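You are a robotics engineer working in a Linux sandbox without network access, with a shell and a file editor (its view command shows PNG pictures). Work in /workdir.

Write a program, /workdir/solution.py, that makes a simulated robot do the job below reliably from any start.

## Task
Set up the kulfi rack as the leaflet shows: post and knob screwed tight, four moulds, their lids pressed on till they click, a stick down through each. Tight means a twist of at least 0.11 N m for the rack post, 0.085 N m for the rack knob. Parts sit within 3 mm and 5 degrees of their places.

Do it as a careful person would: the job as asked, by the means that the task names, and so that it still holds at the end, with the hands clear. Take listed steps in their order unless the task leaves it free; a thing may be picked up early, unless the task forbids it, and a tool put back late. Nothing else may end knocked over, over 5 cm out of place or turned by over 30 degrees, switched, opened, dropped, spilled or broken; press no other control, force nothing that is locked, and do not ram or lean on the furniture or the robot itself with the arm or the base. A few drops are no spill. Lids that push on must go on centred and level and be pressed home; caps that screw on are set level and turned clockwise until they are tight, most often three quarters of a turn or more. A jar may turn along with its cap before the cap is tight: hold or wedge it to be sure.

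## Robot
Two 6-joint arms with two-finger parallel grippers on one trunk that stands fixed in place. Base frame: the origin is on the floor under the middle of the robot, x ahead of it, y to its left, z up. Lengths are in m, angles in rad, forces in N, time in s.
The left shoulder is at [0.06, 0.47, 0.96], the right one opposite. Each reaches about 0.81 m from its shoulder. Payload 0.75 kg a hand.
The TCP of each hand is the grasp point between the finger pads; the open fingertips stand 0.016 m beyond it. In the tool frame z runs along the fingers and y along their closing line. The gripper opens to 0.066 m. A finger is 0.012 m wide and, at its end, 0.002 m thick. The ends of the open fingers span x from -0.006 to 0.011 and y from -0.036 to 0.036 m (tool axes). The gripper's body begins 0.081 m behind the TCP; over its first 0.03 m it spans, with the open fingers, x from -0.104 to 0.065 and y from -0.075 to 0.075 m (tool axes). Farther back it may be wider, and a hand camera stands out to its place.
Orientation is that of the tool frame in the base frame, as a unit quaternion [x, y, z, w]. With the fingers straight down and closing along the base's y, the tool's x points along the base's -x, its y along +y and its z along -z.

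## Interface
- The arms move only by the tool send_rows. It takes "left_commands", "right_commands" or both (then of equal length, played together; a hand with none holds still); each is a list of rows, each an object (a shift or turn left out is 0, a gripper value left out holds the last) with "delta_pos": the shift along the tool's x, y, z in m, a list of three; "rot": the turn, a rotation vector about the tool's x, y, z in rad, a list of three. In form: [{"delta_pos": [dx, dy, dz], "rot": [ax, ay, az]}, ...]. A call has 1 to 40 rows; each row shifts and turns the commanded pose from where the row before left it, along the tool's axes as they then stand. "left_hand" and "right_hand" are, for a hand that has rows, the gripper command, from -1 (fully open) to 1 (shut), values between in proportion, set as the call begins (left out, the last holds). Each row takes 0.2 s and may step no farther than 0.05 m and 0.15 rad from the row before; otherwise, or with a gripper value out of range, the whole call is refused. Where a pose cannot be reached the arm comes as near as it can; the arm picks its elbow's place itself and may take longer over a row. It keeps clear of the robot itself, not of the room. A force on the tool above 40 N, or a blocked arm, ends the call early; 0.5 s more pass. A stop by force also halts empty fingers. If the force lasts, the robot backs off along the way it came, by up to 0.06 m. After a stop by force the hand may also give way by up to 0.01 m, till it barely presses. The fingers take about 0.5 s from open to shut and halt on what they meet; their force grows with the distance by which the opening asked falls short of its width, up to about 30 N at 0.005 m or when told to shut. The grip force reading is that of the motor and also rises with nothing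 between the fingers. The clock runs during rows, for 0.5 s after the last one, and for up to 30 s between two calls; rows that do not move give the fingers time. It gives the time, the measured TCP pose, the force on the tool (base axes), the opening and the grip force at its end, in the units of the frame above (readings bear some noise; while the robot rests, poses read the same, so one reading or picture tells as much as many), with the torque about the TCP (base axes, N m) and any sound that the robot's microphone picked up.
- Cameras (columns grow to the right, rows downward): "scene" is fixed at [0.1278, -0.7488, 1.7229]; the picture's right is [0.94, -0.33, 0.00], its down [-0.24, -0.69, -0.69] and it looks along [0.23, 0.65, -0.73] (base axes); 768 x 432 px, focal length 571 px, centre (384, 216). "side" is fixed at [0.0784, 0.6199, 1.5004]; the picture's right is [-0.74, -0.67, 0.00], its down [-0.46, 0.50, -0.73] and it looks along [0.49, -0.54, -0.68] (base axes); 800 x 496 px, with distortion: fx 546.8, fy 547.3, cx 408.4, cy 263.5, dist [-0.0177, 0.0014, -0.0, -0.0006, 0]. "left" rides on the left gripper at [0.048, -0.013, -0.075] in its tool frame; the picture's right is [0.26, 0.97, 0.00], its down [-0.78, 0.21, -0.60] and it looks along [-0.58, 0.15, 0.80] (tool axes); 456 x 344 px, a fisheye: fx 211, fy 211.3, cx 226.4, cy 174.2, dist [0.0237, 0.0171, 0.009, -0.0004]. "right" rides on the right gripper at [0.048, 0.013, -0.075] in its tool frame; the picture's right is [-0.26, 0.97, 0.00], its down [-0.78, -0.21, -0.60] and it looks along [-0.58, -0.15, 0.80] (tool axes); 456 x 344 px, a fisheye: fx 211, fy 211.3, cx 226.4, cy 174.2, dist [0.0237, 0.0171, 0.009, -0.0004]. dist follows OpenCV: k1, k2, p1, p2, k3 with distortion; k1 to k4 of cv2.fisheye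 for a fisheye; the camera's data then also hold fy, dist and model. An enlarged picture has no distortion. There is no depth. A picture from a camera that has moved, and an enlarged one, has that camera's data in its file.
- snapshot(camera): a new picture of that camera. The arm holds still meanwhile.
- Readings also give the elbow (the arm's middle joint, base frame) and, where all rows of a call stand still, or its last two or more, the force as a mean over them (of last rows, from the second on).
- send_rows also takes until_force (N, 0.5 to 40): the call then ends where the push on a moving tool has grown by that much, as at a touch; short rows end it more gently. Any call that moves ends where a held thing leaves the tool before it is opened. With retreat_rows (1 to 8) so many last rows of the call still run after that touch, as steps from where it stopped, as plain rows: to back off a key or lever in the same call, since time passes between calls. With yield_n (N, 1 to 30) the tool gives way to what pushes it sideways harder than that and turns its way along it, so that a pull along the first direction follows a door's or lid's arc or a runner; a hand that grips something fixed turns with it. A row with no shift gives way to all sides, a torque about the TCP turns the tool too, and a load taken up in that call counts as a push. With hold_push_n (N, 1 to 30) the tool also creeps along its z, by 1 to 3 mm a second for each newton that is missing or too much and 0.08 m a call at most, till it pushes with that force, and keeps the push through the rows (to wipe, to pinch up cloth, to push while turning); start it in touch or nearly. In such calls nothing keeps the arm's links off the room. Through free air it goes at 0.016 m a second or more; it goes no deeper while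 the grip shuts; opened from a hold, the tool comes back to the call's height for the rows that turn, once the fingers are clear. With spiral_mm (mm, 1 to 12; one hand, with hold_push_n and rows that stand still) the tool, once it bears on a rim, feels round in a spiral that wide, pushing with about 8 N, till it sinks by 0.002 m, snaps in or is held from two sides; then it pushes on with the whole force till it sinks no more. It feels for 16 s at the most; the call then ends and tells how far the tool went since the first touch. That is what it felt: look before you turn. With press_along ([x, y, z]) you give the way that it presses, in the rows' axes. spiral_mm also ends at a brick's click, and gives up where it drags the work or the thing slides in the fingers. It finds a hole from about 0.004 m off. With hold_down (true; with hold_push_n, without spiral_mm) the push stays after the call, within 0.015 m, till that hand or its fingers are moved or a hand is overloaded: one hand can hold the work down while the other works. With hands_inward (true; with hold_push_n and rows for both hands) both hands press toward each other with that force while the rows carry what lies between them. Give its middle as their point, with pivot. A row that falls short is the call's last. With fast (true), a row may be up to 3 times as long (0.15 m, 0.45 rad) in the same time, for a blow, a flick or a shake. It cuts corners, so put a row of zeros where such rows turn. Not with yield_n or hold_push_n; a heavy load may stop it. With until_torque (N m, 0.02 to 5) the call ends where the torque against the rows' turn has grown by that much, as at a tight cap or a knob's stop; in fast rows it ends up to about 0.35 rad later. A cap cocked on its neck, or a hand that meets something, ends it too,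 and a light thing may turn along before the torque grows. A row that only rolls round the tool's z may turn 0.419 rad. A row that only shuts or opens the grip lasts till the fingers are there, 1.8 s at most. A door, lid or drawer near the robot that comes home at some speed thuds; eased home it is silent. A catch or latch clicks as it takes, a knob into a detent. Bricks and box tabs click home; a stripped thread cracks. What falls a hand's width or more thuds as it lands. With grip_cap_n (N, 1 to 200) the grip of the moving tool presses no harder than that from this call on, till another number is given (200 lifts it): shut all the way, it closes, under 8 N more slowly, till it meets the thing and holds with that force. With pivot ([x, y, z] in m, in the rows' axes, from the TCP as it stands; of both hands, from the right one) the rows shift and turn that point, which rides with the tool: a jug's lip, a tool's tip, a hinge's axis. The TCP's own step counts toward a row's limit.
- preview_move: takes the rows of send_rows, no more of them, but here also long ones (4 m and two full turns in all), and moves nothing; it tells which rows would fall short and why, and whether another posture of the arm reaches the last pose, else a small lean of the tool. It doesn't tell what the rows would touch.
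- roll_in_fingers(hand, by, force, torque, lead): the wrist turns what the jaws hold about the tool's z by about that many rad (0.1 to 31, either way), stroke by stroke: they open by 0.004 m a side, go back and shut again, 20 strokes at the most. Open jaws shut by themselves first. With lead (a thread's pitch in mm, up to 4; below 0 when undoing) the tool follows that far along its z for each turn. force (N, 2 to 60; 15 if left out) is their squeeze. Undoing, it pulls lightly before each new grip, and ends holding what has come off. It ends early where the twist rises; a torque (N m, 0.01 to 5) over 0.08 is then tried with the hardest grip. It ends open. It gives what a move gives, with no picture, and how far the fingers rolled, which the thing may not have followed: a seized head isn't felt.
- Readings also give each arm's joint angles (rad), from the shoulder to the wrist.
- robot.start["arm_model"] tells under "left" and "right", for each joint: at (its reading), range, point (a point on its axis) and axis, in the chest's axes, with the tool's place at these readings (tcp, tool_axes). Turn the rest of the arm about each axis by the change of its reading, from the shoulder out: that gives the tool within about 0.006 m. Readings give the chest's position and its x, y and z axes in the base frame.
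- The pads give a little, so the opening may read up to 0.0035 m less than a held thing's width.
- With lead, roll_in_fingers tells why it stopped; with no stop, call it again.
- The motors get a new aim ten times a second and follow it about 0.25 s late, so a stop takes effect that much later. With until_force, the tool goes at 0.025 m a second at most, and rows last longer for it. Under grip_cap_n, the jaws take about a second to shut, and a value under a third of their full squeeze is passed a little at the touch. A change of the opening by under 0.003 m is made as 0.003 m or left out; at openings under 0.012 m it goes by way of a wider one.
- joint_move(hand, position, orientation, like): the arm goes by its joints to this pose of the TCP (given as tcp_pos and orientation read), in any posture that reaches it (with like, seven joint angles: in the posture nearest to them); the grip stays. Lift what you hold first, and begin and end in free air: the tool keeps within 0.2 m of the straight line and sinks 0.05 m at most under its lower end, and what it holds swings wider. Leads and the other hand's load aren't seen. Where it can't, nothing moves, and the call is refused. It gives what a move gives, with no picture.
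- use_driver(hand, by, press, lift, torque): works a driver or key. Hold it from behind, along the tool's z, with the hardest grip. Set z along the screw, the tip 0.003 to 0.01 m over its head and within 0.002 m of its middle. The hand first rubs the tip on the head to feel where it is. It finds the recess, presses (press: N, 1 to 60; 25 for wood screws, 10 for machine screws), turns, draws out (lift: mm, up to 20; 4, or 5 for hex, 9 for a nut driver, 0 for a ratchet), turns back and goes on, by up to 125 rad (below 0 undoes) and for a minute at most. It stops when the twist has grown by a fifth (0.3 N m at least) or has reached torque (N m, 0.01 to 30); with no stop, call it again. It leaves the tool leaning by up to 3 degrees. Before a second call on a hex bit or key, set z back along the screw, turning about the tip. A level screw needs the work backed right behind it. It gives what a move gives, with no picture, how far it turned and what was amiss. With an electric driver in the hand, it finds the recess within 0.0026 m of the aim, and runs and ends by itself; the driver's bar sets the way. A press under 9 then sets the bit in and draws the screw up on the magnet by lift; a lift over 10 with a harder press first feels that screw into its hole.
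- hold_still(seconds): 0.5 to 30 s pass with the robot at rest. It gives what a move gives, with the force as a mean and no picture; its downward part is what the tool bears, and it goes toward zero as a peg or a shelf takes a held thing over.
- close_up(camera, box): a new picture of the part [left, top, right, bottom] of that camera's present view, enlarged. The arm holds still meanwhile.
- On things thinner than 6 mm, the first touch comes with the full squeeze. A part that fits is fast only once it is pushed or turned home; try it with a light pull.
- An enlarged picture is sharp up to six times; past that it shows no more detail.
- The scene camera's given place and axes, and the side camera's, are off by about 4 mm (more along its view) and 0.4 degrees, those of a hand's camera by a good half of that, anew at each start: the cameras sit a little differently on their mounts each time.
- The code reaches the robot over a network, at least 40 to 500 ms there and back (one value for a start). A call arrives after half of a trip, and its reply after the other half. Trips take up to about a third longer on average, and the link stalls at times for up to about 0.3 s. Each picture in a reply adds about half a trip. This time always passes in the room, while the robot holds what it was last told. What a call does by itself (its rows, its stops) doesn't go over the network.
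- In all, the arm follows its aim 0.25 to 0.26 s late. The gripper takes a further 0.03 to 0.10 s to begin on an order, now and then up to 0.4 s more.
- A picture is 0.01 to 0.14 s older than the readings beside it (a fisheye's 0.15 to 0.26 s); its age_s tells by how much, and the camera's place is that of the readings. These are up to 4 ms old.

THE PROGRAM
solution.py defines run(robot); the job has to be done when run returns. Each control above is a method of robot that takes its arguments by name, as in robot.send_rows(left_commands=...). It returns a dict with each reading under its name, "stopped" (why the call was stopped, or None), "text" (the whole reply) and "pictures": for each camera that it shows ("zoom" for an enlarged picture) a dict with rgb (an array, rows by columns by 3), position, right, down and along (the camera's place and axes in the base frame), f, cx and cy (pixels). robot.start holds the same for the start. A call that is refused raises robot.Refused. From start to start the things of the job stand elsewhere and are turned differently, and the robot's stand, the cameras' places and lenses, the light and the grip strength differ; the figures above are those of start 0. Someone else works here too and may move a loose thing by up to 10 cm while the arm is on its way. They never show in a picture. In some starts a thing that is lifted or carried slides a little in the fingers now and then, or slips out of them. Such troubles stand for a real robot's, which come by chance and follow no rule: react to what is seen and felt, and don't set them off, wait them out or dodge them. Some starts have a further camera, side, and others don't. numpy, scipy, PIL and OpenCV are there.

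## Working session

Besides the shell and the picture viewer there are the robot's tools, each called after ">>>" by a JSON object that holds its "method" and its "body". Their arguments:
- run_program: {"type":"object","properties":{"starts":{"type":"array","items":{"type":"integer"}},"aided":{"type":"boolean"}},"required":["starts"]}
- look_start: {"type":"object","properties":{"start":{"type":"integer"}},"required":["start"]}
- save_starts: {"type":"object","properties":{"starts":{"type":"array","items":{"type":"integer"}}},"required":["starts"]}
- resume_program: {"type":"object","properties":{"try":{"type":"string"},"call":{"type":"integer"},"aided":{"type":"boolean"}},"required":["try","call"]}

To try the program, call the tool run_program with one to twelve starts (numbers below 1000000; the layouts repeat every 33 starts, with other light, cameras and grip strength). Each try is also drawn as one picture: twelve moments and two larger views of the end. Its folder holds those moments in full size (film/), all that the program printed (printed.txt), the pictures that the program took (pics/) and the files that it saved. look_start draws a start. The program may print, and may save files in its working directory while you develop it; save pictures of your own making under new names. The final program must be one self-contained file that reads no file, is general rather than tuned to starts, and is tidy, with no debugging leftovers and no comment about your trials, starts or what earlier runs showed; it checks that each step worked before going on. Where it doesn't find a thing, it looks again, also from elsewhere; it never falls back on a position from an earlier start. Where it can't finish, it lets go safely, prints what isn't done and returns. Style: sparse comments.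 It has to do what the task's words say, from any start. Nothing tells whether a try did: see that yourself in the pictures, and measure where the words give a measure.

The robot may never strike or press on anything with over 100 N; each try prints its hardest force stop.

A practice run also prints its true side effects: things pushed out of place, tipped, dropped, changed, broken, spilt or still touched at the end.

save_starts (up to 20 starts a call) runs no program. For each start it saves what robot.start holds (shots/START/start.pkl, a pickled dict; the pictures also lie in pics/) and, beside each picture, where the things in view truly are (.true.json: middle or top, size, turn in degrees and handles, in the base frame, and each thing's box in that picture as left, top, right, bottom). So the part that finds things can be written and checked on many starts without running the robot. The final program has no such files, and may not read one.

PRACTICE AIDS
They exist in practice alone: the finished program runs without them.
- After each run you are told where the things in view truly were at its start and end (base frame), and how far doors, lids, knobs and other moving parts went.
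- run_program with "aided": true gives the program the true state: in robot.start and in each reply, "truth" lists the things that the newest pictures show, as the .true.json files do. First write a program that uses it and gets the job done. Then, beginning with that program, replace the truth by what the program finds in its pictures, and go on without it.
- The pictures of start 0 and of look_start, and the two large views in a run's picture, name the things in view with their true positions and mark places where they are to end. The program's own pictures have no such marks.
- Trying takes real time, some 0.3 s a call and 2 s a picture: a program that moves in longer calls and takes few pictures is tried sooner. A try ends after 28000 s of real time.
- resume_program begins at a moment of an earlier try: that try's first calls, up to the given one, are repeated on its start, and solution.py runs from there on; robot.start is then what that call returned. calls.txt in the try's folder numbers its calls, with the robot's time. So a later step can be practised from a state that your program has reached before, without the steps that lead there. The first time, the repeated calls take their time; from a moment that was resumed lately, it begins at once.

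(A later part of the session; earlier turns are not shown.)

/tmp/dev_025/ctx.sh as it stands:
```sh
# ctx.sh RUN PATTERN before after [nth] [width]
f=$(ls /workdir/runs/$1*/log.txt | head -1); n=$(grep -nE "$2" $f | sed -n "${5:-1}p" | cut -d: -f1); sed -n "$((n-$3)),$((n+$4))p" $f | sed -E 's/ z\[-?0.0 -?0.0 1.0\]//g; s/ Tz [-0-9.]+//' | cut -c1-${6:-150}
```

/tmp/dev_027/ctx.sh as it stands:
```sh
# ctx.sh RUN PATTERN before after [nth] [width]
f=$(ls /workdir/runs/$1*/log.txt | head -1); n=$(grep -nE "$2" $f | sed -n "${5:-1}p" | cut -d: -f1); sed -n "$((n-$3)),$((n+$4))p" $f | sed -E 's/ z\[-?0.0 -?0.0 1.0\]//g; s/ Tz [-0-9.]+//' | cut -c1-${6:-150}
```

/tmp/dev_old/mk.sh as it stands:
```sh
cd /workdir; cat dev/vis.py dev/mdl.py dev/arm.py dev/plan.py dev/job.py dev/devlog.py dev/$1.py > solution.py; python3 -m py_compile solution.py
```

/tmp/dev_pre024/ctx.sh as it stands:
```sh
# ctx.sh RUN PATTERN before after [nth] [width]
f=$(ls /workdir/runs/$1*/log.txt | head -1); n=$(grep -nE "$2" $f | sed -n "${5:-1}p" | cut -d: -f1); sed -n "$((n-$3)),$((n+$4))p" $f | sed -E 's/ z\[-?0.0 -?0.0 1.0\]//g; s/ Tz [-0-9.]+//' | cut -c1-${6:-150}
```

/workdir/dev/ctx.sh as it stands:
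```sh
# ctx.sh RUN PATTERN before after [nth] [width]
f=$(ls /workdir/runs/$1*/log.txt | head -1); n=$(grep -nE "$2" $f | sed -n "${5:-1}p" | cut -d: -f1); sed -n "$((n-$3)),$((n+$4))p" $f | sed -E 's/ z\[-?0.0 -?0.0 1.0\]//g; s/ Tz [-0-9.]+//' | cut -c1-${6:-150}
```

View /tmp/a.png

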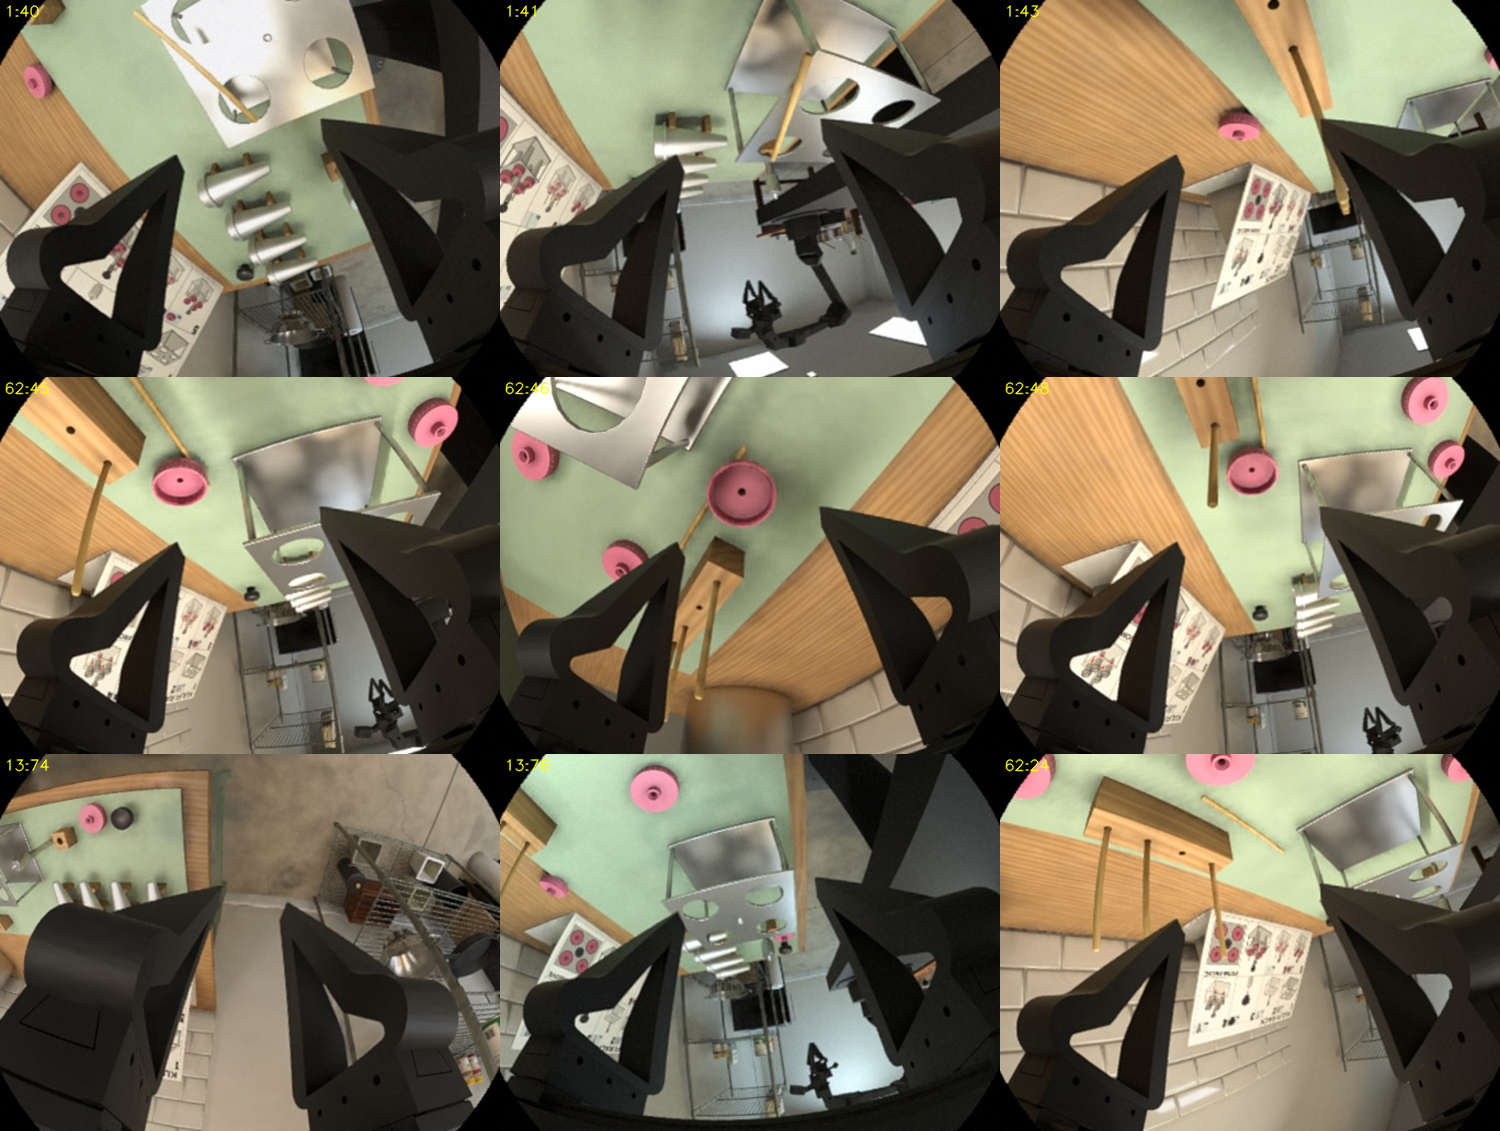

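```bash
cd /workdir; sh dev/ctx.sh 027_start1012 'missed the knob' 11 0 1 170; echo; sh dev/ctx.sh 027_start996 'missed the stick' 12 0 1 170; echo; for r in 1008 1011 1015 995; do sh dev/ctx.sh 027_start$r 'lid did not go in' 26 0 1 170 | grep -E '^over|^enter|^watch' | sed -E 's/ \[[^]]*\]$//' | tr '\n' ' '; echo; done
```

```text
## clear knob <[360.4 -52.8 742.0]> left <[323.4 95.5 742.0]> 0.544
 . 63 l send 13 open 0.056 [359.5 -52.4 820.8] lag [-4 5 -9] F [-8 15 2] op 55.9 0
  go miss [1 0 0 -4 0 -2] q [-1.05 1 0.97 0 0.82 0]
pic 14 l  [-1 -1.4 -3.6] [0.1 -0.7 0.1] 684 0.64 (knob <[357.8 -51.7 741.1]> 71 0.74)
 . 66 l send 9 [357.8 -52.2 790.6] lag [-1 1 -5] F [1 -3 4] op 55.9 0
pic 15 l  [-0.1 -0.1 -0.6] [-0.1 -0.1 0] 626 0.64 (knob <[357.4 -51.5 740.9]> 74 0.76)
 . 69 l send 5 [357.3 -51 773.9] lag [-2 2 -6] F [-1 2 4] op 55.9 0
 . 70 l send 3 [357 -49.3 766.3] lag [-2 4 -9] F [-6 12 5] op 55.9 0
 . 72 l send 2 [358.1 -52.1 768.9] lag [-3 4 -11] F [-8 15 2] op 55.9 0
 . 73 l send 2 [355.6 -49.3 764.8] lag [-1 4 -10] F [3 -7 1] op 55.9 0
at grasp [-1.6 1.9 -4.5 5.5 4 -7.1]
TROUBLE the fingers missed the knob

left at <[-0.2 0.8 0.7] z[-0.001 -0.014 1.0]> 0.588
## stick 1 t 1042 cpu 58
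plan Stick left 0.0228 ((3 l) (0.3 l) (0.2 l) (0.2 r) (0 r) (0 r) (0.8 r))
 . 1047 l send 15 open 0.025 [327.9 215.7 918.8] lag [0 0 -9] F [7 -9 -1] op 24.9 0
  go miss [-1 2 -2 1 9 3] q [-0.85 0.23 1.85 0.23 0.89 -1.44]
pic 151 l  [-0.3 -1.9 0.8] [-0.1 0 0] 244 0.86 (stick <[302.6 181.2 742.0] z[0.211 0.244 0.947]> 58 0.72)
 . 1051 l send 10 [329.4 214.3 889.2] lag [1 -1 2] F [0 0 4] op 24.9 0
pic 152 l  [0.1 -0.1 0.2] [0 0 0] 263 0.85 (stick <[302.9 181.0 742.0] z[0.214 0.252 0.944]> 77 0.75)
 . 1054 l send 6 [329.9 214.1 872.8] lag [1 -1 2] F [0 -2 5] op 24.9 0
 . 1056 l send 3 [329.9 213.6 867.2] lag [2 0 3] F [0 0 4] op 24.9 0
at grasp [0.58 0.24 0.9 0.66 -0.69 -1.69]
 . 1057 l send 4 open 0.000 [329.5 212.9 866.7] lag [1 -1 2] F [0 0 5] op 0 26
TROUBLE the fingers missed the stick

over [3.2 1.2 14.1] over [1.7 1.18 6.53] over [1.38 0.93 3.96] over [0.9 -0.35 2.02] over [-1.53 -0.09 3.04] enter [2.43 2.85 0.6] enter [2.22 3.03 0.01] 
over [-0.9 5.3 15] over [-0.2 4.3 12.3] over [0.5 3.5 7.9] over [-0.72 -0.23 3.96] over [-0.23 -0.11 2.33] enter [2.56 2.29 -1.65] enter [1.7 3.57 -2.39] 
over [1.5 2 10.9] over [2.5 2 9.9] over [3.04 1.6 4.03] over [2.09 0.52 3.62] over [1.25 1.04 4.16] enter [2.81 2.35 0.43] enter [4.07 3.78 0.39] 
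watch left 2.28 False over [2.9 -0.9 14.4] over [1 1.6 12.1] over [0.39 0.85 5.86] over [-0.01 2.06 4.01] enter [1.04 2.22 0.02] enter [2.75 2.07 1.44] 
```

```bash
cd /workdir; ls; ls dev; wc -l dev/*.py; cat dev/mk.sh
```

```text
__pycache__
dev
out
pics
runs
shots
solution.py
start0
arm.py
bundle.py
core0.py
ctx.sh
dbg.py
devlog.py
drops.py
e1.py
e2.py
e3.py
e4.py
e5.py
e6.py
e7.py
e8.py
ed.py
ev.sh
f1.py
f2.py
fr.py
g1.py
g2.py
g3.py
geo.py
gym.py
job.py
k1.py
k2.py
k3.py
lg.sh
m.py
mdl.py
mk.sh
mock.py
mockall.sh
mont.py
off.py
out
plan.py
plot.py
r1.py
r2.py
s1.py
s2.py
slides.py
st.py
stop.py
summ.py
t1.py
t2.py
t3.py
t4.py
t5.py
t6.py
t7.py
t8.py
t9.py
top.py
v1.py
vis.py
   257 dev/arm.py
    29 dev/bundle.py
    54 dev/core0.py
    49 dev/dbg.py
    32 dev/devlog.py
    12 dev/drops.py
    16 dev/e1.py
    23 dev/e2.py
    29 dev/e3.py
    21 dev/e4.py
    35 dev/e5.py
    22 dev/e6.py
     9 dev/e7.py
    44 dev/e8.py
     6 dev/ed.py
     9 dev/f1.py
    69 dev/f2.py
     8 dev/fr.py
    20 dev/g1.py
     9 dev/g2.py
    10 dev/g3.py
    52 dev/geo.py
    52 dev/gym.py
  1088 dev/job.py
    12 dev/k1.py
    23 dev/k2.py
    11 dev/k3.py
    12 dev/m.py
    49 dev/mdl.py
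   119 dev/mock.py
    15 dev/mont.py
    47 dev/off.py
    61 dev/plan.py
    13 dev/plot.py
    21 dev/r1.py
     8 dev/r2.py
    16 dev/s1.py
    21 dev/s2.py
    18 dev/slides.py
    26 dev/st.py
     1 dev/stop.py
    12 dev/summ.py
    12 dev/t1.py
    28 dev/t2.py
    10 dev/t3.py
    16 dev/t4.py
    13 dev/t5.py
    15 dev/t6.py
    30 dev/t7.py
    14 dev/t8.py
    20 dev/t9.py
    13 dev/top.py
    11 dev/v1.py
   488 dev/vis.py
  3110 total
cd /workdir; cat dev/vis.py dev/mdl.py dev/arm.py dev/plan.py dev/job.py dev/devlog.py ${1:+dev/$1.py} > solution.py; python3 -m py_compile solution.py
```

```bash
cd /workdir; cat dev/job.py | head -520
```

```text
# ---------------------------------------------------------------- the parts

def flat(shift, turn=.002):
    """The spread of a thing that stays on its support."""
    return np.diag([shift, shift, .0003, .002, .002, turn])


def loose(shift, turn):
    return np.diag([shift] * 3 + [turn] * 3)


def pivoting(shifts, axes, pivot):
    """The spread of a thing that shifts along some columns, and turns about others at a pivot away from its origin."""
    return np.block([[shifts, np.cross(pivot, axes.T).T], [0 * axes, axes]])


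def bearing(a, b):
    return np.degrees(np.arctan2(b[1] - a[1], b[0] - a[0]))


def apart(a, b):
    return np.hypot(a[0] - b[0], a[1] - b[1])


def turns(step, end=360):
    return [Pose(R=about(2, a)) for a in np.radians(np.arange(0, end, step))]


def lowered(pose, board):
    """The pose set down on the board or, beside it, on the table."""
    at = board.inv @ pose.p
    return pose.shifted(-Z * (at[2] + .012 * (abs(at[:2]) > BOARD_HALF).any()))


FALLEN = np.diag([.002, .002, .0005, .012, .012, .03])


class Part(Body):
    """A round part with its axis along z.

    It is gripped at height, where it is width thick, depth beyond the TCP, with the hand leaning by one of tilts.
    Its foot goes in by entry till it sits at level over the rack's base; it may be let go drops above that.
    Lying about, it is looked for at middle over the board, and its axis leans by about one of leans.
    """
    foot, drops, entry, doubt = np.zeros(3), (0,), 0, flat(.002)

    def __init__(self, pose=None):
        super().__init__(type(self).__name__.lower(), self.pieces, pose or Pose())
        self.lost, self.hole, self.turned = pose is None, None, 0

    @property
    def opening(self):
        return min(self.width + (.012 if self.doubt is FALLEN else .02), .06)

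    @property
    def upright(self):
        return self.pose.z[2] > .85

    def approaches(self):
        """The tilts to try; a negative one has the hand rolled half round."""
        return self.tilts if self.upright else [*range(self.tilts[0], 116, 10), -90]

    def grasps(self, tilt):
        R = pointing(0, tilt)
        return [turn @ Pose(Z * self.height - R @ [.0025, 0, self.depth], R) for turn in turns(15)]

    def rest(self, lean):
        """Its pose on a flat top, with its axis leaning toward x by so many degrees."""
        R = about(1, np.radians(lean))
        P = self.at(Pose(R=R)).points
        return Pose([-(P[:, 0].min() + P[:, 0].max()) / 2 * bool(lean), 0, -P[:, 2].min()], R)

    def stances(self, board):
        """The upright poses that it can have at its place."""
        return [lowered(self.pose, board)]

    def tumbles(self, base):
        """The poses that it can have fallen into on a base."""
        step = lambda lean: 180 if self.leans[0] else 45 if lean % 180 else 360
        return [base @ turn @ self.rest(lean) for lean in self.leans for turn in turns(step(lean))]

    def in_line(self, pose, eye):
        """A trial (pose, spread) with that pose's height and turn, in which an eye sees the part's middle where it is now."""
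        now, then = self.points.mean(0), self.at(pose).points.mean(0)
        way = unit(eye - now)
        shifts = .003 * np.eye(3) + .008 * np.outer(way, way) + .003 * np.outer(pose.z, pose.z)
        axes = .1 * np.eye(3) - .06 * np.outer(way, way) * bool(self.leans[0])
        return pose.shifted(now + way * (then - now)[2] / way[2] - then), pivoting(shifts, axes, then - pose.p)


class Post(Part):
    pieces, height, width, depth, tilts, leans = POST, .087, .022, .003, range(30, 80, 10), (86, 72, 104)
    level, entry, middle, catch, thread = PLATE, .0083, .01, .0038, 25


class Knob(Part):
    pieces, height, width, depth, tilts, leans = KNOB, .02, .036, .008, range(10, 70, 10), (0, 62, 90, 165)
    level, entry, middle, catch, thread = PLATE + .1, .009, .02, .0026, 38


class Mould(Part):
    pieces, height, width, depth, tilts, leans = MOULD, .0135, .0438, .008, range(70, 120, 5), (78, 62, 94)
    level, entry, middle, foot, drops = PLATE, .0828, .018, -Z * .0828, (.004, .012, .02, .03)

    def approaches(self):
        return [*self.tilts, -90]


class Lid(Part):
    """It is gripped by its boss or, overturned, by its rim."""
    pieces, depth, tilts, leans = LID, .008, range(0, 75, 5), (0, 180, 155, 25, 90)
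    level, entry, middle, overturned = PLATE + .0036, .0108, .011, False
    height = property(lambda self: .005 if self.overturned else .018)
    width = property(lambda self: .0506 if self.overturned else .0146)

    def approaches(self):
        return self.tilts if not self.overturned else (135, -140, 155, -160) if self.pose.z[2] < -.7 else (120, 90, 60, -90)

    def grasps(self, tilt):
        if self.overturned:
            return super().grasps(tilt)
        R = pointing(0, tilt)
        at = Z * (.0148 - (R @ [.0084, 0, .016])[2]) - (R @ [.0035, 0, .0135]) * [1, 1, 0]
        return [turn @ Pose(at, R) for turn in turns(15)]

    def stances(self, board):
        """Across the board's edge a lid tips over till its rim is on the table."""
        at = (board.inv @ self.pose @ (Z * self.middle)) * [1, 1, 0]
        axis = np.argmax(abs(at[:2]) - BOARD_HALF)
        out, over = np.eye(3)[axis] * np.sign(at[axis]), abs(at[axis]) - BOARD_HALF[axis]
        found = [Pose(at - Z * .012 * (over > .02))] * int(over < .006 or over > .024)
        if -.003 < over < .032:
            tilt = np.arcsin(.012 / (.0253 + max(over - .004, 0)))
            R = rot(np.cross(Z, out) * tilt)
            found.append(Pose(at - out * over + R @ out * (over - self.middle * np.sin(tilt)) / np.cos(tilt), R))
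        return [board @ pose for pose in found]


class Stick(Part):
    pieces, height, width, depth, tilts, leans = STICK, .123, .005, .008, range(10, 70, 10), (90, 74, 106)
    level, entry, middle, doubt = PLATE - .0786, .1045, .0025, np.diag([.002, .002, .0005, .04, .04, .001])

    def approaches(self):
        return self.tilts if self.upright else (20, 30, 40, 50, -60, -75, -90)

    def reversed(self):
        return self.pose @ Pose(Z * .135, about(0, np.pi))

    def stances(self, board):
        """In the post's block a stick leans to some side."""
        hole = board @ STORES['post'][0]
        return [hole @ turn @ Pose(-X * .0045, about(1, .29)) for turn in turns(20)] + [hole]


class Rack(Body):
    height = PLATE

    def __init__(self):
        super().__init__('rack', RACK)
        self.lost = True


# ---------------------------------------------------------------- seeing and going

class Cell:
    """The two arms and what they know of the bench."""

    def __init__(self, robot):
        self.robot = robot
        self.arms = self.left, self.right = Arm(robot, 'left'), Arm(robot, 'right')
        self.board, self.rack = Body('board', BOARD), Rack()
        self.table, self.blocks, self.cradles, backdrop = (Body(name, pieces, carrier=self.board) for name, pieces in (
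            ('table', TABLE), ('blocks', BLOCKS), ('cradles', CRADLES), ('backdrop', BACKDROP)))
        self.fixed = [self.board, self.blocks, self.table, self.cradles, backdrop, Body('stand', STAND)]
        self.parts = [kind() for kind in [Post, Knob] + [Mould, Lid, Stick] * 4]
        self.sight, self.decoys = None, []

    def other(self, arm):
        return self.right if arm is self.left else self.left

    def things(self, but=()):
        return [b for b in self.fixed + [self.rack] + self.parts if b not in but and not (b.lost or b.carrier and b.carrier.lost)]

    def unused(self, kind):
        return [part for part in self.parts if isinstance(part, kind) and part.carrier is None]

    def placed(self, kind):
        return [part for part in self.parts if isinstance(part, kind) and part.carrier is self.rack]

    def open_holes(self, kind):
        """The places in the rack that are ready for a part of that kind."""
        under = {Knob: Post, Lid: Mould, Stick: Lid}.get(kind)
        ready = [part.hole for part in self.placed(under)] if under else [(0, 0)] if kind is Post else HOLES
        return [hole for hole in ready if hole not in [part.hole for part in self.placed(kind)]]

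    def seat(self, kind, hole):
        return self.rack.pose @ Pose([*hole, kind.level])

    def room(self, but=(), floor=()):
        return Room(self.things(but), [self.board, self.table, self.cradles, *floor])

    def look(self, arm, free=None, only=None, focus=None):
        """Corrects the arm, and the free bodies, by a picture; a focus (point, radius) enlarges it."""
        view, free, other = arm.picture(focus), free or {}, self.other(arm)
        pose, H = arm.camera()
        camera, tool = Body('camera', [], pose), arm.pose
        arm.tool.ride(camera)
        hands = other.bodies(other.pose, other.opening) + [Body('fingers', fingers(arm.opening), carrier=arm.tool)]
        traced = only or [self.board, self.blocks, self.rack] + [b for b in self.parts if b.carrier in (None, self.rack)]
        fit = Fit([(view, camera, self.things() + hands)], {camera: np.linalg.cholesky(H @ arm.cov @ H.T), **free}, traced + list(free))
        self.sight = Sight(view, camera.pose, [b.at(b.pose) for b in hands + [arm.part, other.part] if b])
        arm.tool.carrier, arm.tool.local = None, tool
        if fit.weight.sum() > .2 * len(fit.weight):
            arm.learn(H, pose.twist_to(camera.pose), fit.covariance(camera))
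        sighted(arm, fit, pose, free)  #D
        return fit

    def calibrate(self, arm):
        """Finds how the camera sits on the hand, from the fingertips."""
        view, pose, H = arm.picture(), arm.eye(arm.state), np.eye(len(arm.state))[10:16]
        camera, tips = Body('camera', [], pose), Body('tips', fingers(arm.opening)[:2])
        bodies = [tips, Body('knuckles', fingers(arm.opening)[2:])]
        fit = Fit([(view, camera, bodies)], {camera: np.linalg.cholesky(H @ arm.cov @ H.T)}, [tips])
        arm.learn(H, pose.twist_to(camera.pose), fit.covariance(camera))
        log('mount', arm.state[10:16] * 1000, fit.seen(tips))  #D

    def go(self, arm, goal, opening=None, then=(), rank=2):
        """Travels through free air, sending the other arm home if it is in the way there or at the poses that follow."""
        other, width = self.other(arm), max(opening or 0, arm.opening)
        if rank and self.crowds(other, other.pose, [b for pose in (goal, *then) for b in arm.bodies(pose, width)]):
            self.park(other, rank - 1)
        way = lambda: route(arm, goal, self.things([arm.part]) + other.bodies(other.pose, other.opening), width)
        path = way() or (rank and self.park(other, rank - 1) and way())
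        if not path:
            raise Trouble(f'the {arm.name} arm has no free way')
        errors = np.linspace(arm.angles - arm.joints(arm.pose)[0], arm.joints(arm.as_read(goal))[0] - path[-1], len(path) + 1)
        arm.clear = 0
        arm.follow(path + errors[1:], still=2, opening=opening)
        log('  go miss', (arm.pose.twist_to(goal) * 1000).round(), 'q', path[-1].round(2))  #D
        arm.clear = goal.p[2]

    def crowds(self, arm, pose, bodies):
        return bool(bodies) and Obstacles(bodies).gap(arm.bodies(pose, WIDEST), .03, .025) < .025

    def park(self, arm, rank=2):
        side = np.sign(arm.shoulder[1])
        home = Pose([.3, side * .42, 1.04], pointing(-side * 10, 10))
        if np.linalg.norm(arm.pose.p - home.p) > .03:
            self.go(arm, home, rank=rank)
            return True

    def watch(self, arm, points, tilts, fars, but=(), keep=(), extra=lambda pose: 0, wide=45):
        """Places the arm where it sees the points and is clear of the bodies in keep, and looks; tells whether it could."""
        middle, bodies = points.mean(0), self.things(but) + list(keep)
        poses = [Pose(middle - R[:, 2] * far, R) for far in fars for tilt in tilts
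                 for R in (pointing(bearing(arm.shoulder, middle) + k, tilt) for k in range(-wide, wide + 1, 15))]
        here = arm.pose

        def cost(pose):
            if arm.strain(pose) > 6 or self.crowds(arm, pose, list(keep)):
                return np.inf
            seen = Sight(arm.lens, pose @ arm.mount, [Body('fingers', fingers(WIDEST), pose)]).find(points, bodies)[0]
            return 10 * (1 - len(seen) / len(points)) + extra(pose) + 2 * (pose is not here)

        pose, worth = self.room([arm.part]).best(arm, poses + [here], WIDEST, (0, -.01), cost)
        log('watch', arm.name, worth, pose is here)  #D
        if pose and pose is not here:
            self.go(arm, pose, None if arm.part else WIDEST)
        return pose and self.look(arm)

    def refine(self, body, trials, sights, enough=1, flaw=None):
        """Gives the body the pose, out of rough (pose, spread) trials, that the sights bear out best; returns that share."""
        found, body.lost = [], False
        for body.pose, spread in trials:
            shots = [(sight.view, Body('camera', [], sight.camera),
                      self.things() + [other for other in sight.hands if other.pieces is not body.pieces]) for sight in sights]
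            fit = Fit(shots, {**{camera: loose(.0005, .001) for _, camera, _ in shots}, body: spread}, [body])
            found.append((fit.seen(body) - (flaw(body, sights) if flaw else 0), body.pose))
            if found[-1][0] > enough:
                break
        share, body.pose = max(found, key=lambda trial: trial[0])
        log('  refine', len(sights), body.name, body.pose, [round(float(f[0]), 2) for f in found], *([flaw(body, sights), body.like] if flaw else []))  #D
        return share

    def find_board(self):
        for attempt in range(3):
            pictures = self.robot.snapshot(camera='scene')['pictures'] if attempt else self.robot.start['pictures']
            sights = [Sight(view, view.read, []) for view in (View(pictures[n]) for n in ('scene', 'side') if n in pictures)]
            chart = Chart(sights, [], Pose(Z * BOARD_TOP), (.05, .85), (-.8, .7), .005)
            score, rough = chart.best(self.board, [Pose(R=about(2, a)) for a in np.arange(-.3, .31, .03)], [0], rim=.03)[0]
            if score > .35:
                found = []
                for sight in sights:
                    self.refine(self.board, [(rough, np.diag([.01, .01, 1e-5, 1e-5, 1e-5, .02]))], [sight])
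                    found.append(self.board.pose)
                self.board.pose = found[0].toward(found[-1], .5)
                return
            for arm in self.arms:
                arm.move(Pose(arm.shoulder + [.2, 0, .12 + .05 * attempt], pointing(0, 10)), step=.02)
        raise Trouble('the board is not to be seen')

    def haunts(self, part, sights, least, fallen):
        """Groups of trials for a lost part, each with the doubt that it leaves: in its store, on the bench or the rack, at a seat."""
        kind, board, rest = type(part), self.board.pose, part.rest(part.leans[0])
        yield from (([(board @ store, kind.doubt)], kind.doubt) for store in STORES.get(part.name, []))
        if kind is Stick:
            yield [(pose, kind.doubt) for pose in part.stances(board)], kind.doubt
        tops = [(board, (-.2, .195 if part.pieces[0].stuff == STEEL else .225), (-.52, .48))]
        if fallen and not self.rack.lost:
            tops.append((self.rack.pose.shifted(Z * PLATE), (-.075, .075), (-.075, .075)))
        for top, xs, ys in tops:
            rests = [turn @ rest for turn in turns(7.5 if part.leans[0] else 360)]
            for score, part.pose in Chart(sights, self.things(), top, xs, ys).best(part, rests, [part.middle], 3):
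                log('  found', part.name, score, part.pose)  #D
                base = lowered(part.pose @ rest.inv, top)
                if score > least and not part.leans[0]:
                    yield [(pose, flat(.003)) for pose in part.stances(top)], kind.doubt
                if score > least and fallen:
                    yield [part.in_line(pose, sights[0].camera.p) for pose in part.tumbles(base)], FALLEN
        for hole in self.open_holes(kind) if fallen and not self.rack.lost else ():
            yield [(self.seat(kind, hole), loose(.003, .08))], FALLEN

    def flaw(self, part, sights):
        """What speaks against a part's pose: wrong colours there and, with two sights, that it floats or has sunk in."""
        others, P = self.things([part]), part.pose @ (part.at(Pose()).points[::5] * [.4, .4, 1])
        like = [sight.view.likeness(uv, part.pieces[0].stuff).sum() / (.7 * len(uv) + .3 * len(P))
                for sight in sights for uv in sight.find(P, others)[1:]]
        gap = max(Obstacles(others).gap([part]), -Obstacles([self.board, self.table]).gap([part]))
        part.like = like  #D
        return .4 * (.6 - np.mean(like)) + (25 if sights[1:] else 3) * max(gap - .002, 0)

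    def clearest(self, body, sights):
        P = body.points[::9]
        return max(sights, key=lambda sight: len(sight.find(P, self.things([body]))[0]) / np.linalg.norm(sight.camera.p - P[0]))

    def second_sight(self, arm, body, first, sights):
        """A sight of a lost body from another side than the first, out of these or a new one."""
        P, axis = body.points[::9], body.pose.z * (abs(body.pose.z[2]) < .7)
        side = lambda eye: unit((eye - P.mean(0)) @ (np.eye(3) - np.outer(axis, axis)))
        alike = lambda eye: side(eye) @ side(first.camera.p)
        for sight in sights:
            if alike(sight.camera.p) < .92 and len(sight.find(P, self.things())[0]) > .7 * len(P):
                return sight
        if self.watch(arm, P, (0, 20, 40), (.1, .16), extra=lambda pose: beyond(alike(pose @ arm.mount.p), .82, .06), wide=75):
            sights.append(self.sight)
            return self.sight

    def locate(self, body, sights, least=.4, arm=None):
        """Looks in the sights for a thing that is lost. Given an arm to look from a second side, the thing may have fallen over."""
        before, best, more = body.pose, (.38, None, None), []
        alike = [other.pose @ (Z * other.height) for other in self.things() if other.name == body.name]
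        new = lambda pose: all(np.linalg.norm(pose @ (Z * body.height) - p) > .015 for p in alike)
        if body is self.rack:
            chart = Chart(sights, self.things(), self.board.pose, (-.18, .18), (-.43, .43))
            nearest = lambda pose: max((pose @ turn for turn in turns(90)), key=lambda pose: np.trace(pose.R @ before.R.T))
            groups = [([(nearest(pose), flat(.006, .08))], None)
                      for score, pose in chart.best(body, turns(7.5, 90), [.003, PLATE - .001], 2) if score > .2]
        else:
            groups = self.haunts(body, sights, least, bool(arm))
        for trials, doubt in groups:
            if not new(trials[0][0]):
                continue
            first = self.clearest(body.at(trials[0][0]), sights)
            flaw = self.flaw if arm and body is not self.rack else None
            share, body.lost = self.refine(body, trials, [first], .65, flaw), True
            second = arm and share > .3 and self.second_sight(arm, body, first, more)
            if second:
                share, body.lost = self.refine(body, trials, [first, second], .72, flaw), True
            share -= .1 * sum(Obstacles([body]).gap([decoy], .01) < .01 for decoy in self.decoys if decoy.name == body.name)
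            if share > best[0] and new(body.pose):
                best = share, body.pose, doubt
            if best[0] > (.58 if second else .55):
                break
        body.pose, body.doubt, body.lost = best[1] or before, best[2], not best[1]
        if isinstance(body, Part) and not body.lost:
            self.take_stock(body, before)

    def take_stock(self, part, before):
        """Notes whether a part that was found stands at a seat; a mould or a stick may be home there."""
        if isinstance(part, Stick) and not part.upright and apart(part.reversed().p, before.p) < apart(part.pose.p, before.p):
            part.pose = part.reversed()
        part.hole, part.overturned = None, not part.upright
        for hole in self.open_holes(type(part)):
            seat = self.seat(type(part), hole)
            if part.upright and apart(seat.p, part.pose.p) < .02 and part.pose.p[2] > seat.p[2] - .01:
                part.hole = hole
                if isinstance(part, (Mould, Stick)) and part.pose.p[2] < seat.p[2] + .003 and part.pose.z[2] > np.cos(.12):
                    part.pose = seat
                    part.ride(self.rack)

    def search(self, least=0):
        """Looks over the bench, from least places and more, till all that is lost has been found."""
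        lost = lambda: [body for body in [self.rack] + self.parts if body.lost]
        places = [(.02, -.3), (0, .3), (.1, -.1), (.1, .15), (.14, -.3), (-.12, -.05), (.14, .33), (-.1, -.35), (-.1, .35), (.17, 0)]
        if lost() and not least:
            last = np.clip((self.board.pose.inv @ lost()[0].pose.p)[:2], -BOARD_HALF, BOARD_HALF)
            places = sorted(places + [last], key=lambda place: apart(place, last))
        sights = []
        for u, v in places:
            if len(sights) >= least and not lost():
                return
            points = self.board.pose @ [(u + i, v + j, .01) for i in (-.07, 0, .07) for j in (-.08, 0, .08)]
            arm = min(self.arms, key=lambda arm: apart(arm.shoulder, points[4]) + .15 * bool(arm.part))
            if len(sights) >= least and apart(self.other(arm).pose.p, points[4]) < .25:
                self.park(self.other(arm))
            if not self.watch(arm, points, (0, 15, 30), (.22, .28) if sights or least else (.14, .2)):
                continue
            if len(sights) < min(least, 2):
                self.calibrate(arm)
                self.look(arm)
            if not sights:
                fallen = [part.pose.p for part in self.unused(Mould) if part.lost]
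                for part in self.unused(Mould):
                    part.lost = any(apart(part.pose.p, p) < .1 for p in fallen)
            sights.append(self.sight)
            for part in self.unused((Post, Mould, Stick)) if len(sights) == least else ():
                part.lost = self.refine(part, [(part.pose, part.doubt)], [self.clearest(part, sights)]) < .22
            for body in lost() if len(sights) == least else ():
                self.locate(body, sights)
            for body in lost() if len(sights) > least else ():
                self.locate(body, sights[-1:], .3, arm)
        if lost():
            raise Trouble(f'a {lost()[0].name} is not to be found')

    def review(self):
        """Checks in the last sight that the lids and the knob still lie where they did."""
        sight, moved = self.sight, None
        for kind in Lid, Knob:
            parts = [part for part in self.unused(kind) if not part.lost]
            for part in parts:
                i, uv = sight.find(part.pose @ ring(kind.middle, .01)[0], self.things([part]), .5)
                if len(i) > 30 and sum(sight.view.likeness(uv, stuff).mean() for stuff in (GREEN, WOOD)) > .7:
                    part.lost = True
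            if parts and not any(part.lost for part in parts):
                chart = Chart([sight], self.things(), self.board.pose, (-.17, .17), (-.42, .42), .004, .5)
                score, stray = chart.best(parts[0], [Pose()], [kind.middle])[0]
                for part in parts if score > .7 else ():
                    part.lost = .03 < apart(part.pose.p, stray.p) < .13
            for part, before in [(part, part.pose) for part in parts if part.lost]:
                log('MOVED', part.name, part.pose)  #D
                self.locate(part, [sight], .5)
                moved = part if part.lost or apart(part.pose.p, before.p) > .008 else moved
        if moved:
            raise Trouble(f'a {moved.name} has moved')

    def check_rack(self, fit):
        if fit.belies(self.rack, .3):
            self.rack.lost = True
            raise Trouble('the rack is not where it was')


# ---------------------------------------------------------------- handling

class Hands(Cell):
    """Taking, carrying and putting."""

    def grounded(self, part, pose):
        """The hand's pose; fingertips that come down to what the part lies on are set to just touch it."""
        grip = part.pose @ (Z * part.height)
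        floor = grip[2] - cast([self.board, self.table, self.rack], grip + Z * .01, -Z[None])[0][0] + .01
        over = (pose @ [(x, y * (part.opening / 2 + .002), .016) for x in (-.0014, .0084) for y in (-1, 1)])[:, 2].min() - floor
        return pose.shifted(-Z * (over + .0012)) if over < .003 else pose

    def holds(self, arm, parts):
        """The part that is easiest to take, and the ways to do so as (cost, pose of the hand in the part's frame)."""
        def best(part, tilts, limit=np.inf):
            room = self.room([part], [self.rack] * (part.hole is not None or int(part.pose.p[2] > BOARD_TOP + .08)))
            poses = [part.pose @ grasp for tilt in tilts for grasp in part.grasps(tilt)]
            if not part.upright:
                poses = [self.grounded(part, pose) for pose in poses if pose.z[2] < 0]
                poses = [pose for pose in poses if (pose.inv @ part.pose @ (Z * part.height))[2] < .0145]
            return room.best(arm, poses, part.opening, (0, .02, .05), lambda pose: abs(pose.z @ part.pose.z + 1) * 1.5, limit)

        part, limit = parts[0], np.inf
        for other in parts if parts[1:] else ():
            cost = best(other, other.approaches(), limit)[1]
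            if cost < limit:
                part, limit = other, cost
        found = [best(part, [tilt], limit + 6) for tilt in part.approaches()]
        return part, sorted(((cost, part.pose.inv @ pose) for pose, cost in found if pose), key=lambda pair: pair[0])

    def berth(self, arm, part, grasp, seat, under=(), limit=np.inf):
        """The best pose of the hand for letting the part go at a seat, or else on the bench, and its cost."""
        poses = [seat.shifted(Z * drop) @ turn @ grasp for drop in (part.drops if under else (0, .005)) for turn in turns(15)]
        rise = lambda pose: 50 * (pose @ grasp.inv.p - seat.p)[2]
        return self.room([part], under).best(arm, poses, part.opening - .006, np.linspace(0, part.entry + .03, 3), rise, limit)

    def pick(self, arm, part, grasp):
        def at(height):
            return (part.pose @ grasp if part.upright else self.grounded(part, part.pose @ grasp)).lifted(height)

        def check(share):
            if share < .25 or np.abs(before.twist_to(part.pose) * [10, 10, 10, 1, 1, 0]).max() > .15:
                part.lost = share < .4 or part.doubt is FALLEN
                self.decoys += [part.at(before)] * (part.doubt is FALLEN)
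                raise Trouble(f'the {part.name} is not where it was')

        before = part.pose
        self.go(arm, at(.05), part.opening, [at(0)])
        share = self.look(arm, {part: part.doubt + flat(.002)}).seen(part)
        if isinstance(part, Lid) and part.doubt is not FALLEN and part.pose.p[2] < BOARD_TOP + .02:
            share = self.refine(part, [(pose, flat(.002)) for pose in part.stances(self.board.pose)], [self.sight])
        self.review()
        check(share)
        arm.move(at(.02))
        check(self.look(arm, {part: part.doubt / 2}).seen(part))
        arm.move(at(.005))
        arm.settle(at(0), .0012, .0015)
        log('at grasp', at(0).twist_to(arm.pose) * 1000)  #D
        if np.linalg.norm(arm.pose.p - at(0).p) < .005:
            arm.grip(0)
        if not arm.holds(part):
            arm.shunned.append(arm.pose)
            part.lost = True
            self.decoys += [part.at(part.pose)] * (part.doubt is FALLEN)
            raise Trouble(f'the fingers missed the {part.name}')
        arm.part, part.cov, part.origin, part.doubt = part, loose(.001, .01) ** 2, part.pose, type(part).doubt
        part.ride(arm.tool)
        arm.clear, part.hole = arm.pose.p[2] + max(.06, (part.hole is not None) * part.entry + .02), None
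        arm.move(arm.pose.shifted(Z * (arm.clear - arm.pose.p[2])), step=.006)
```

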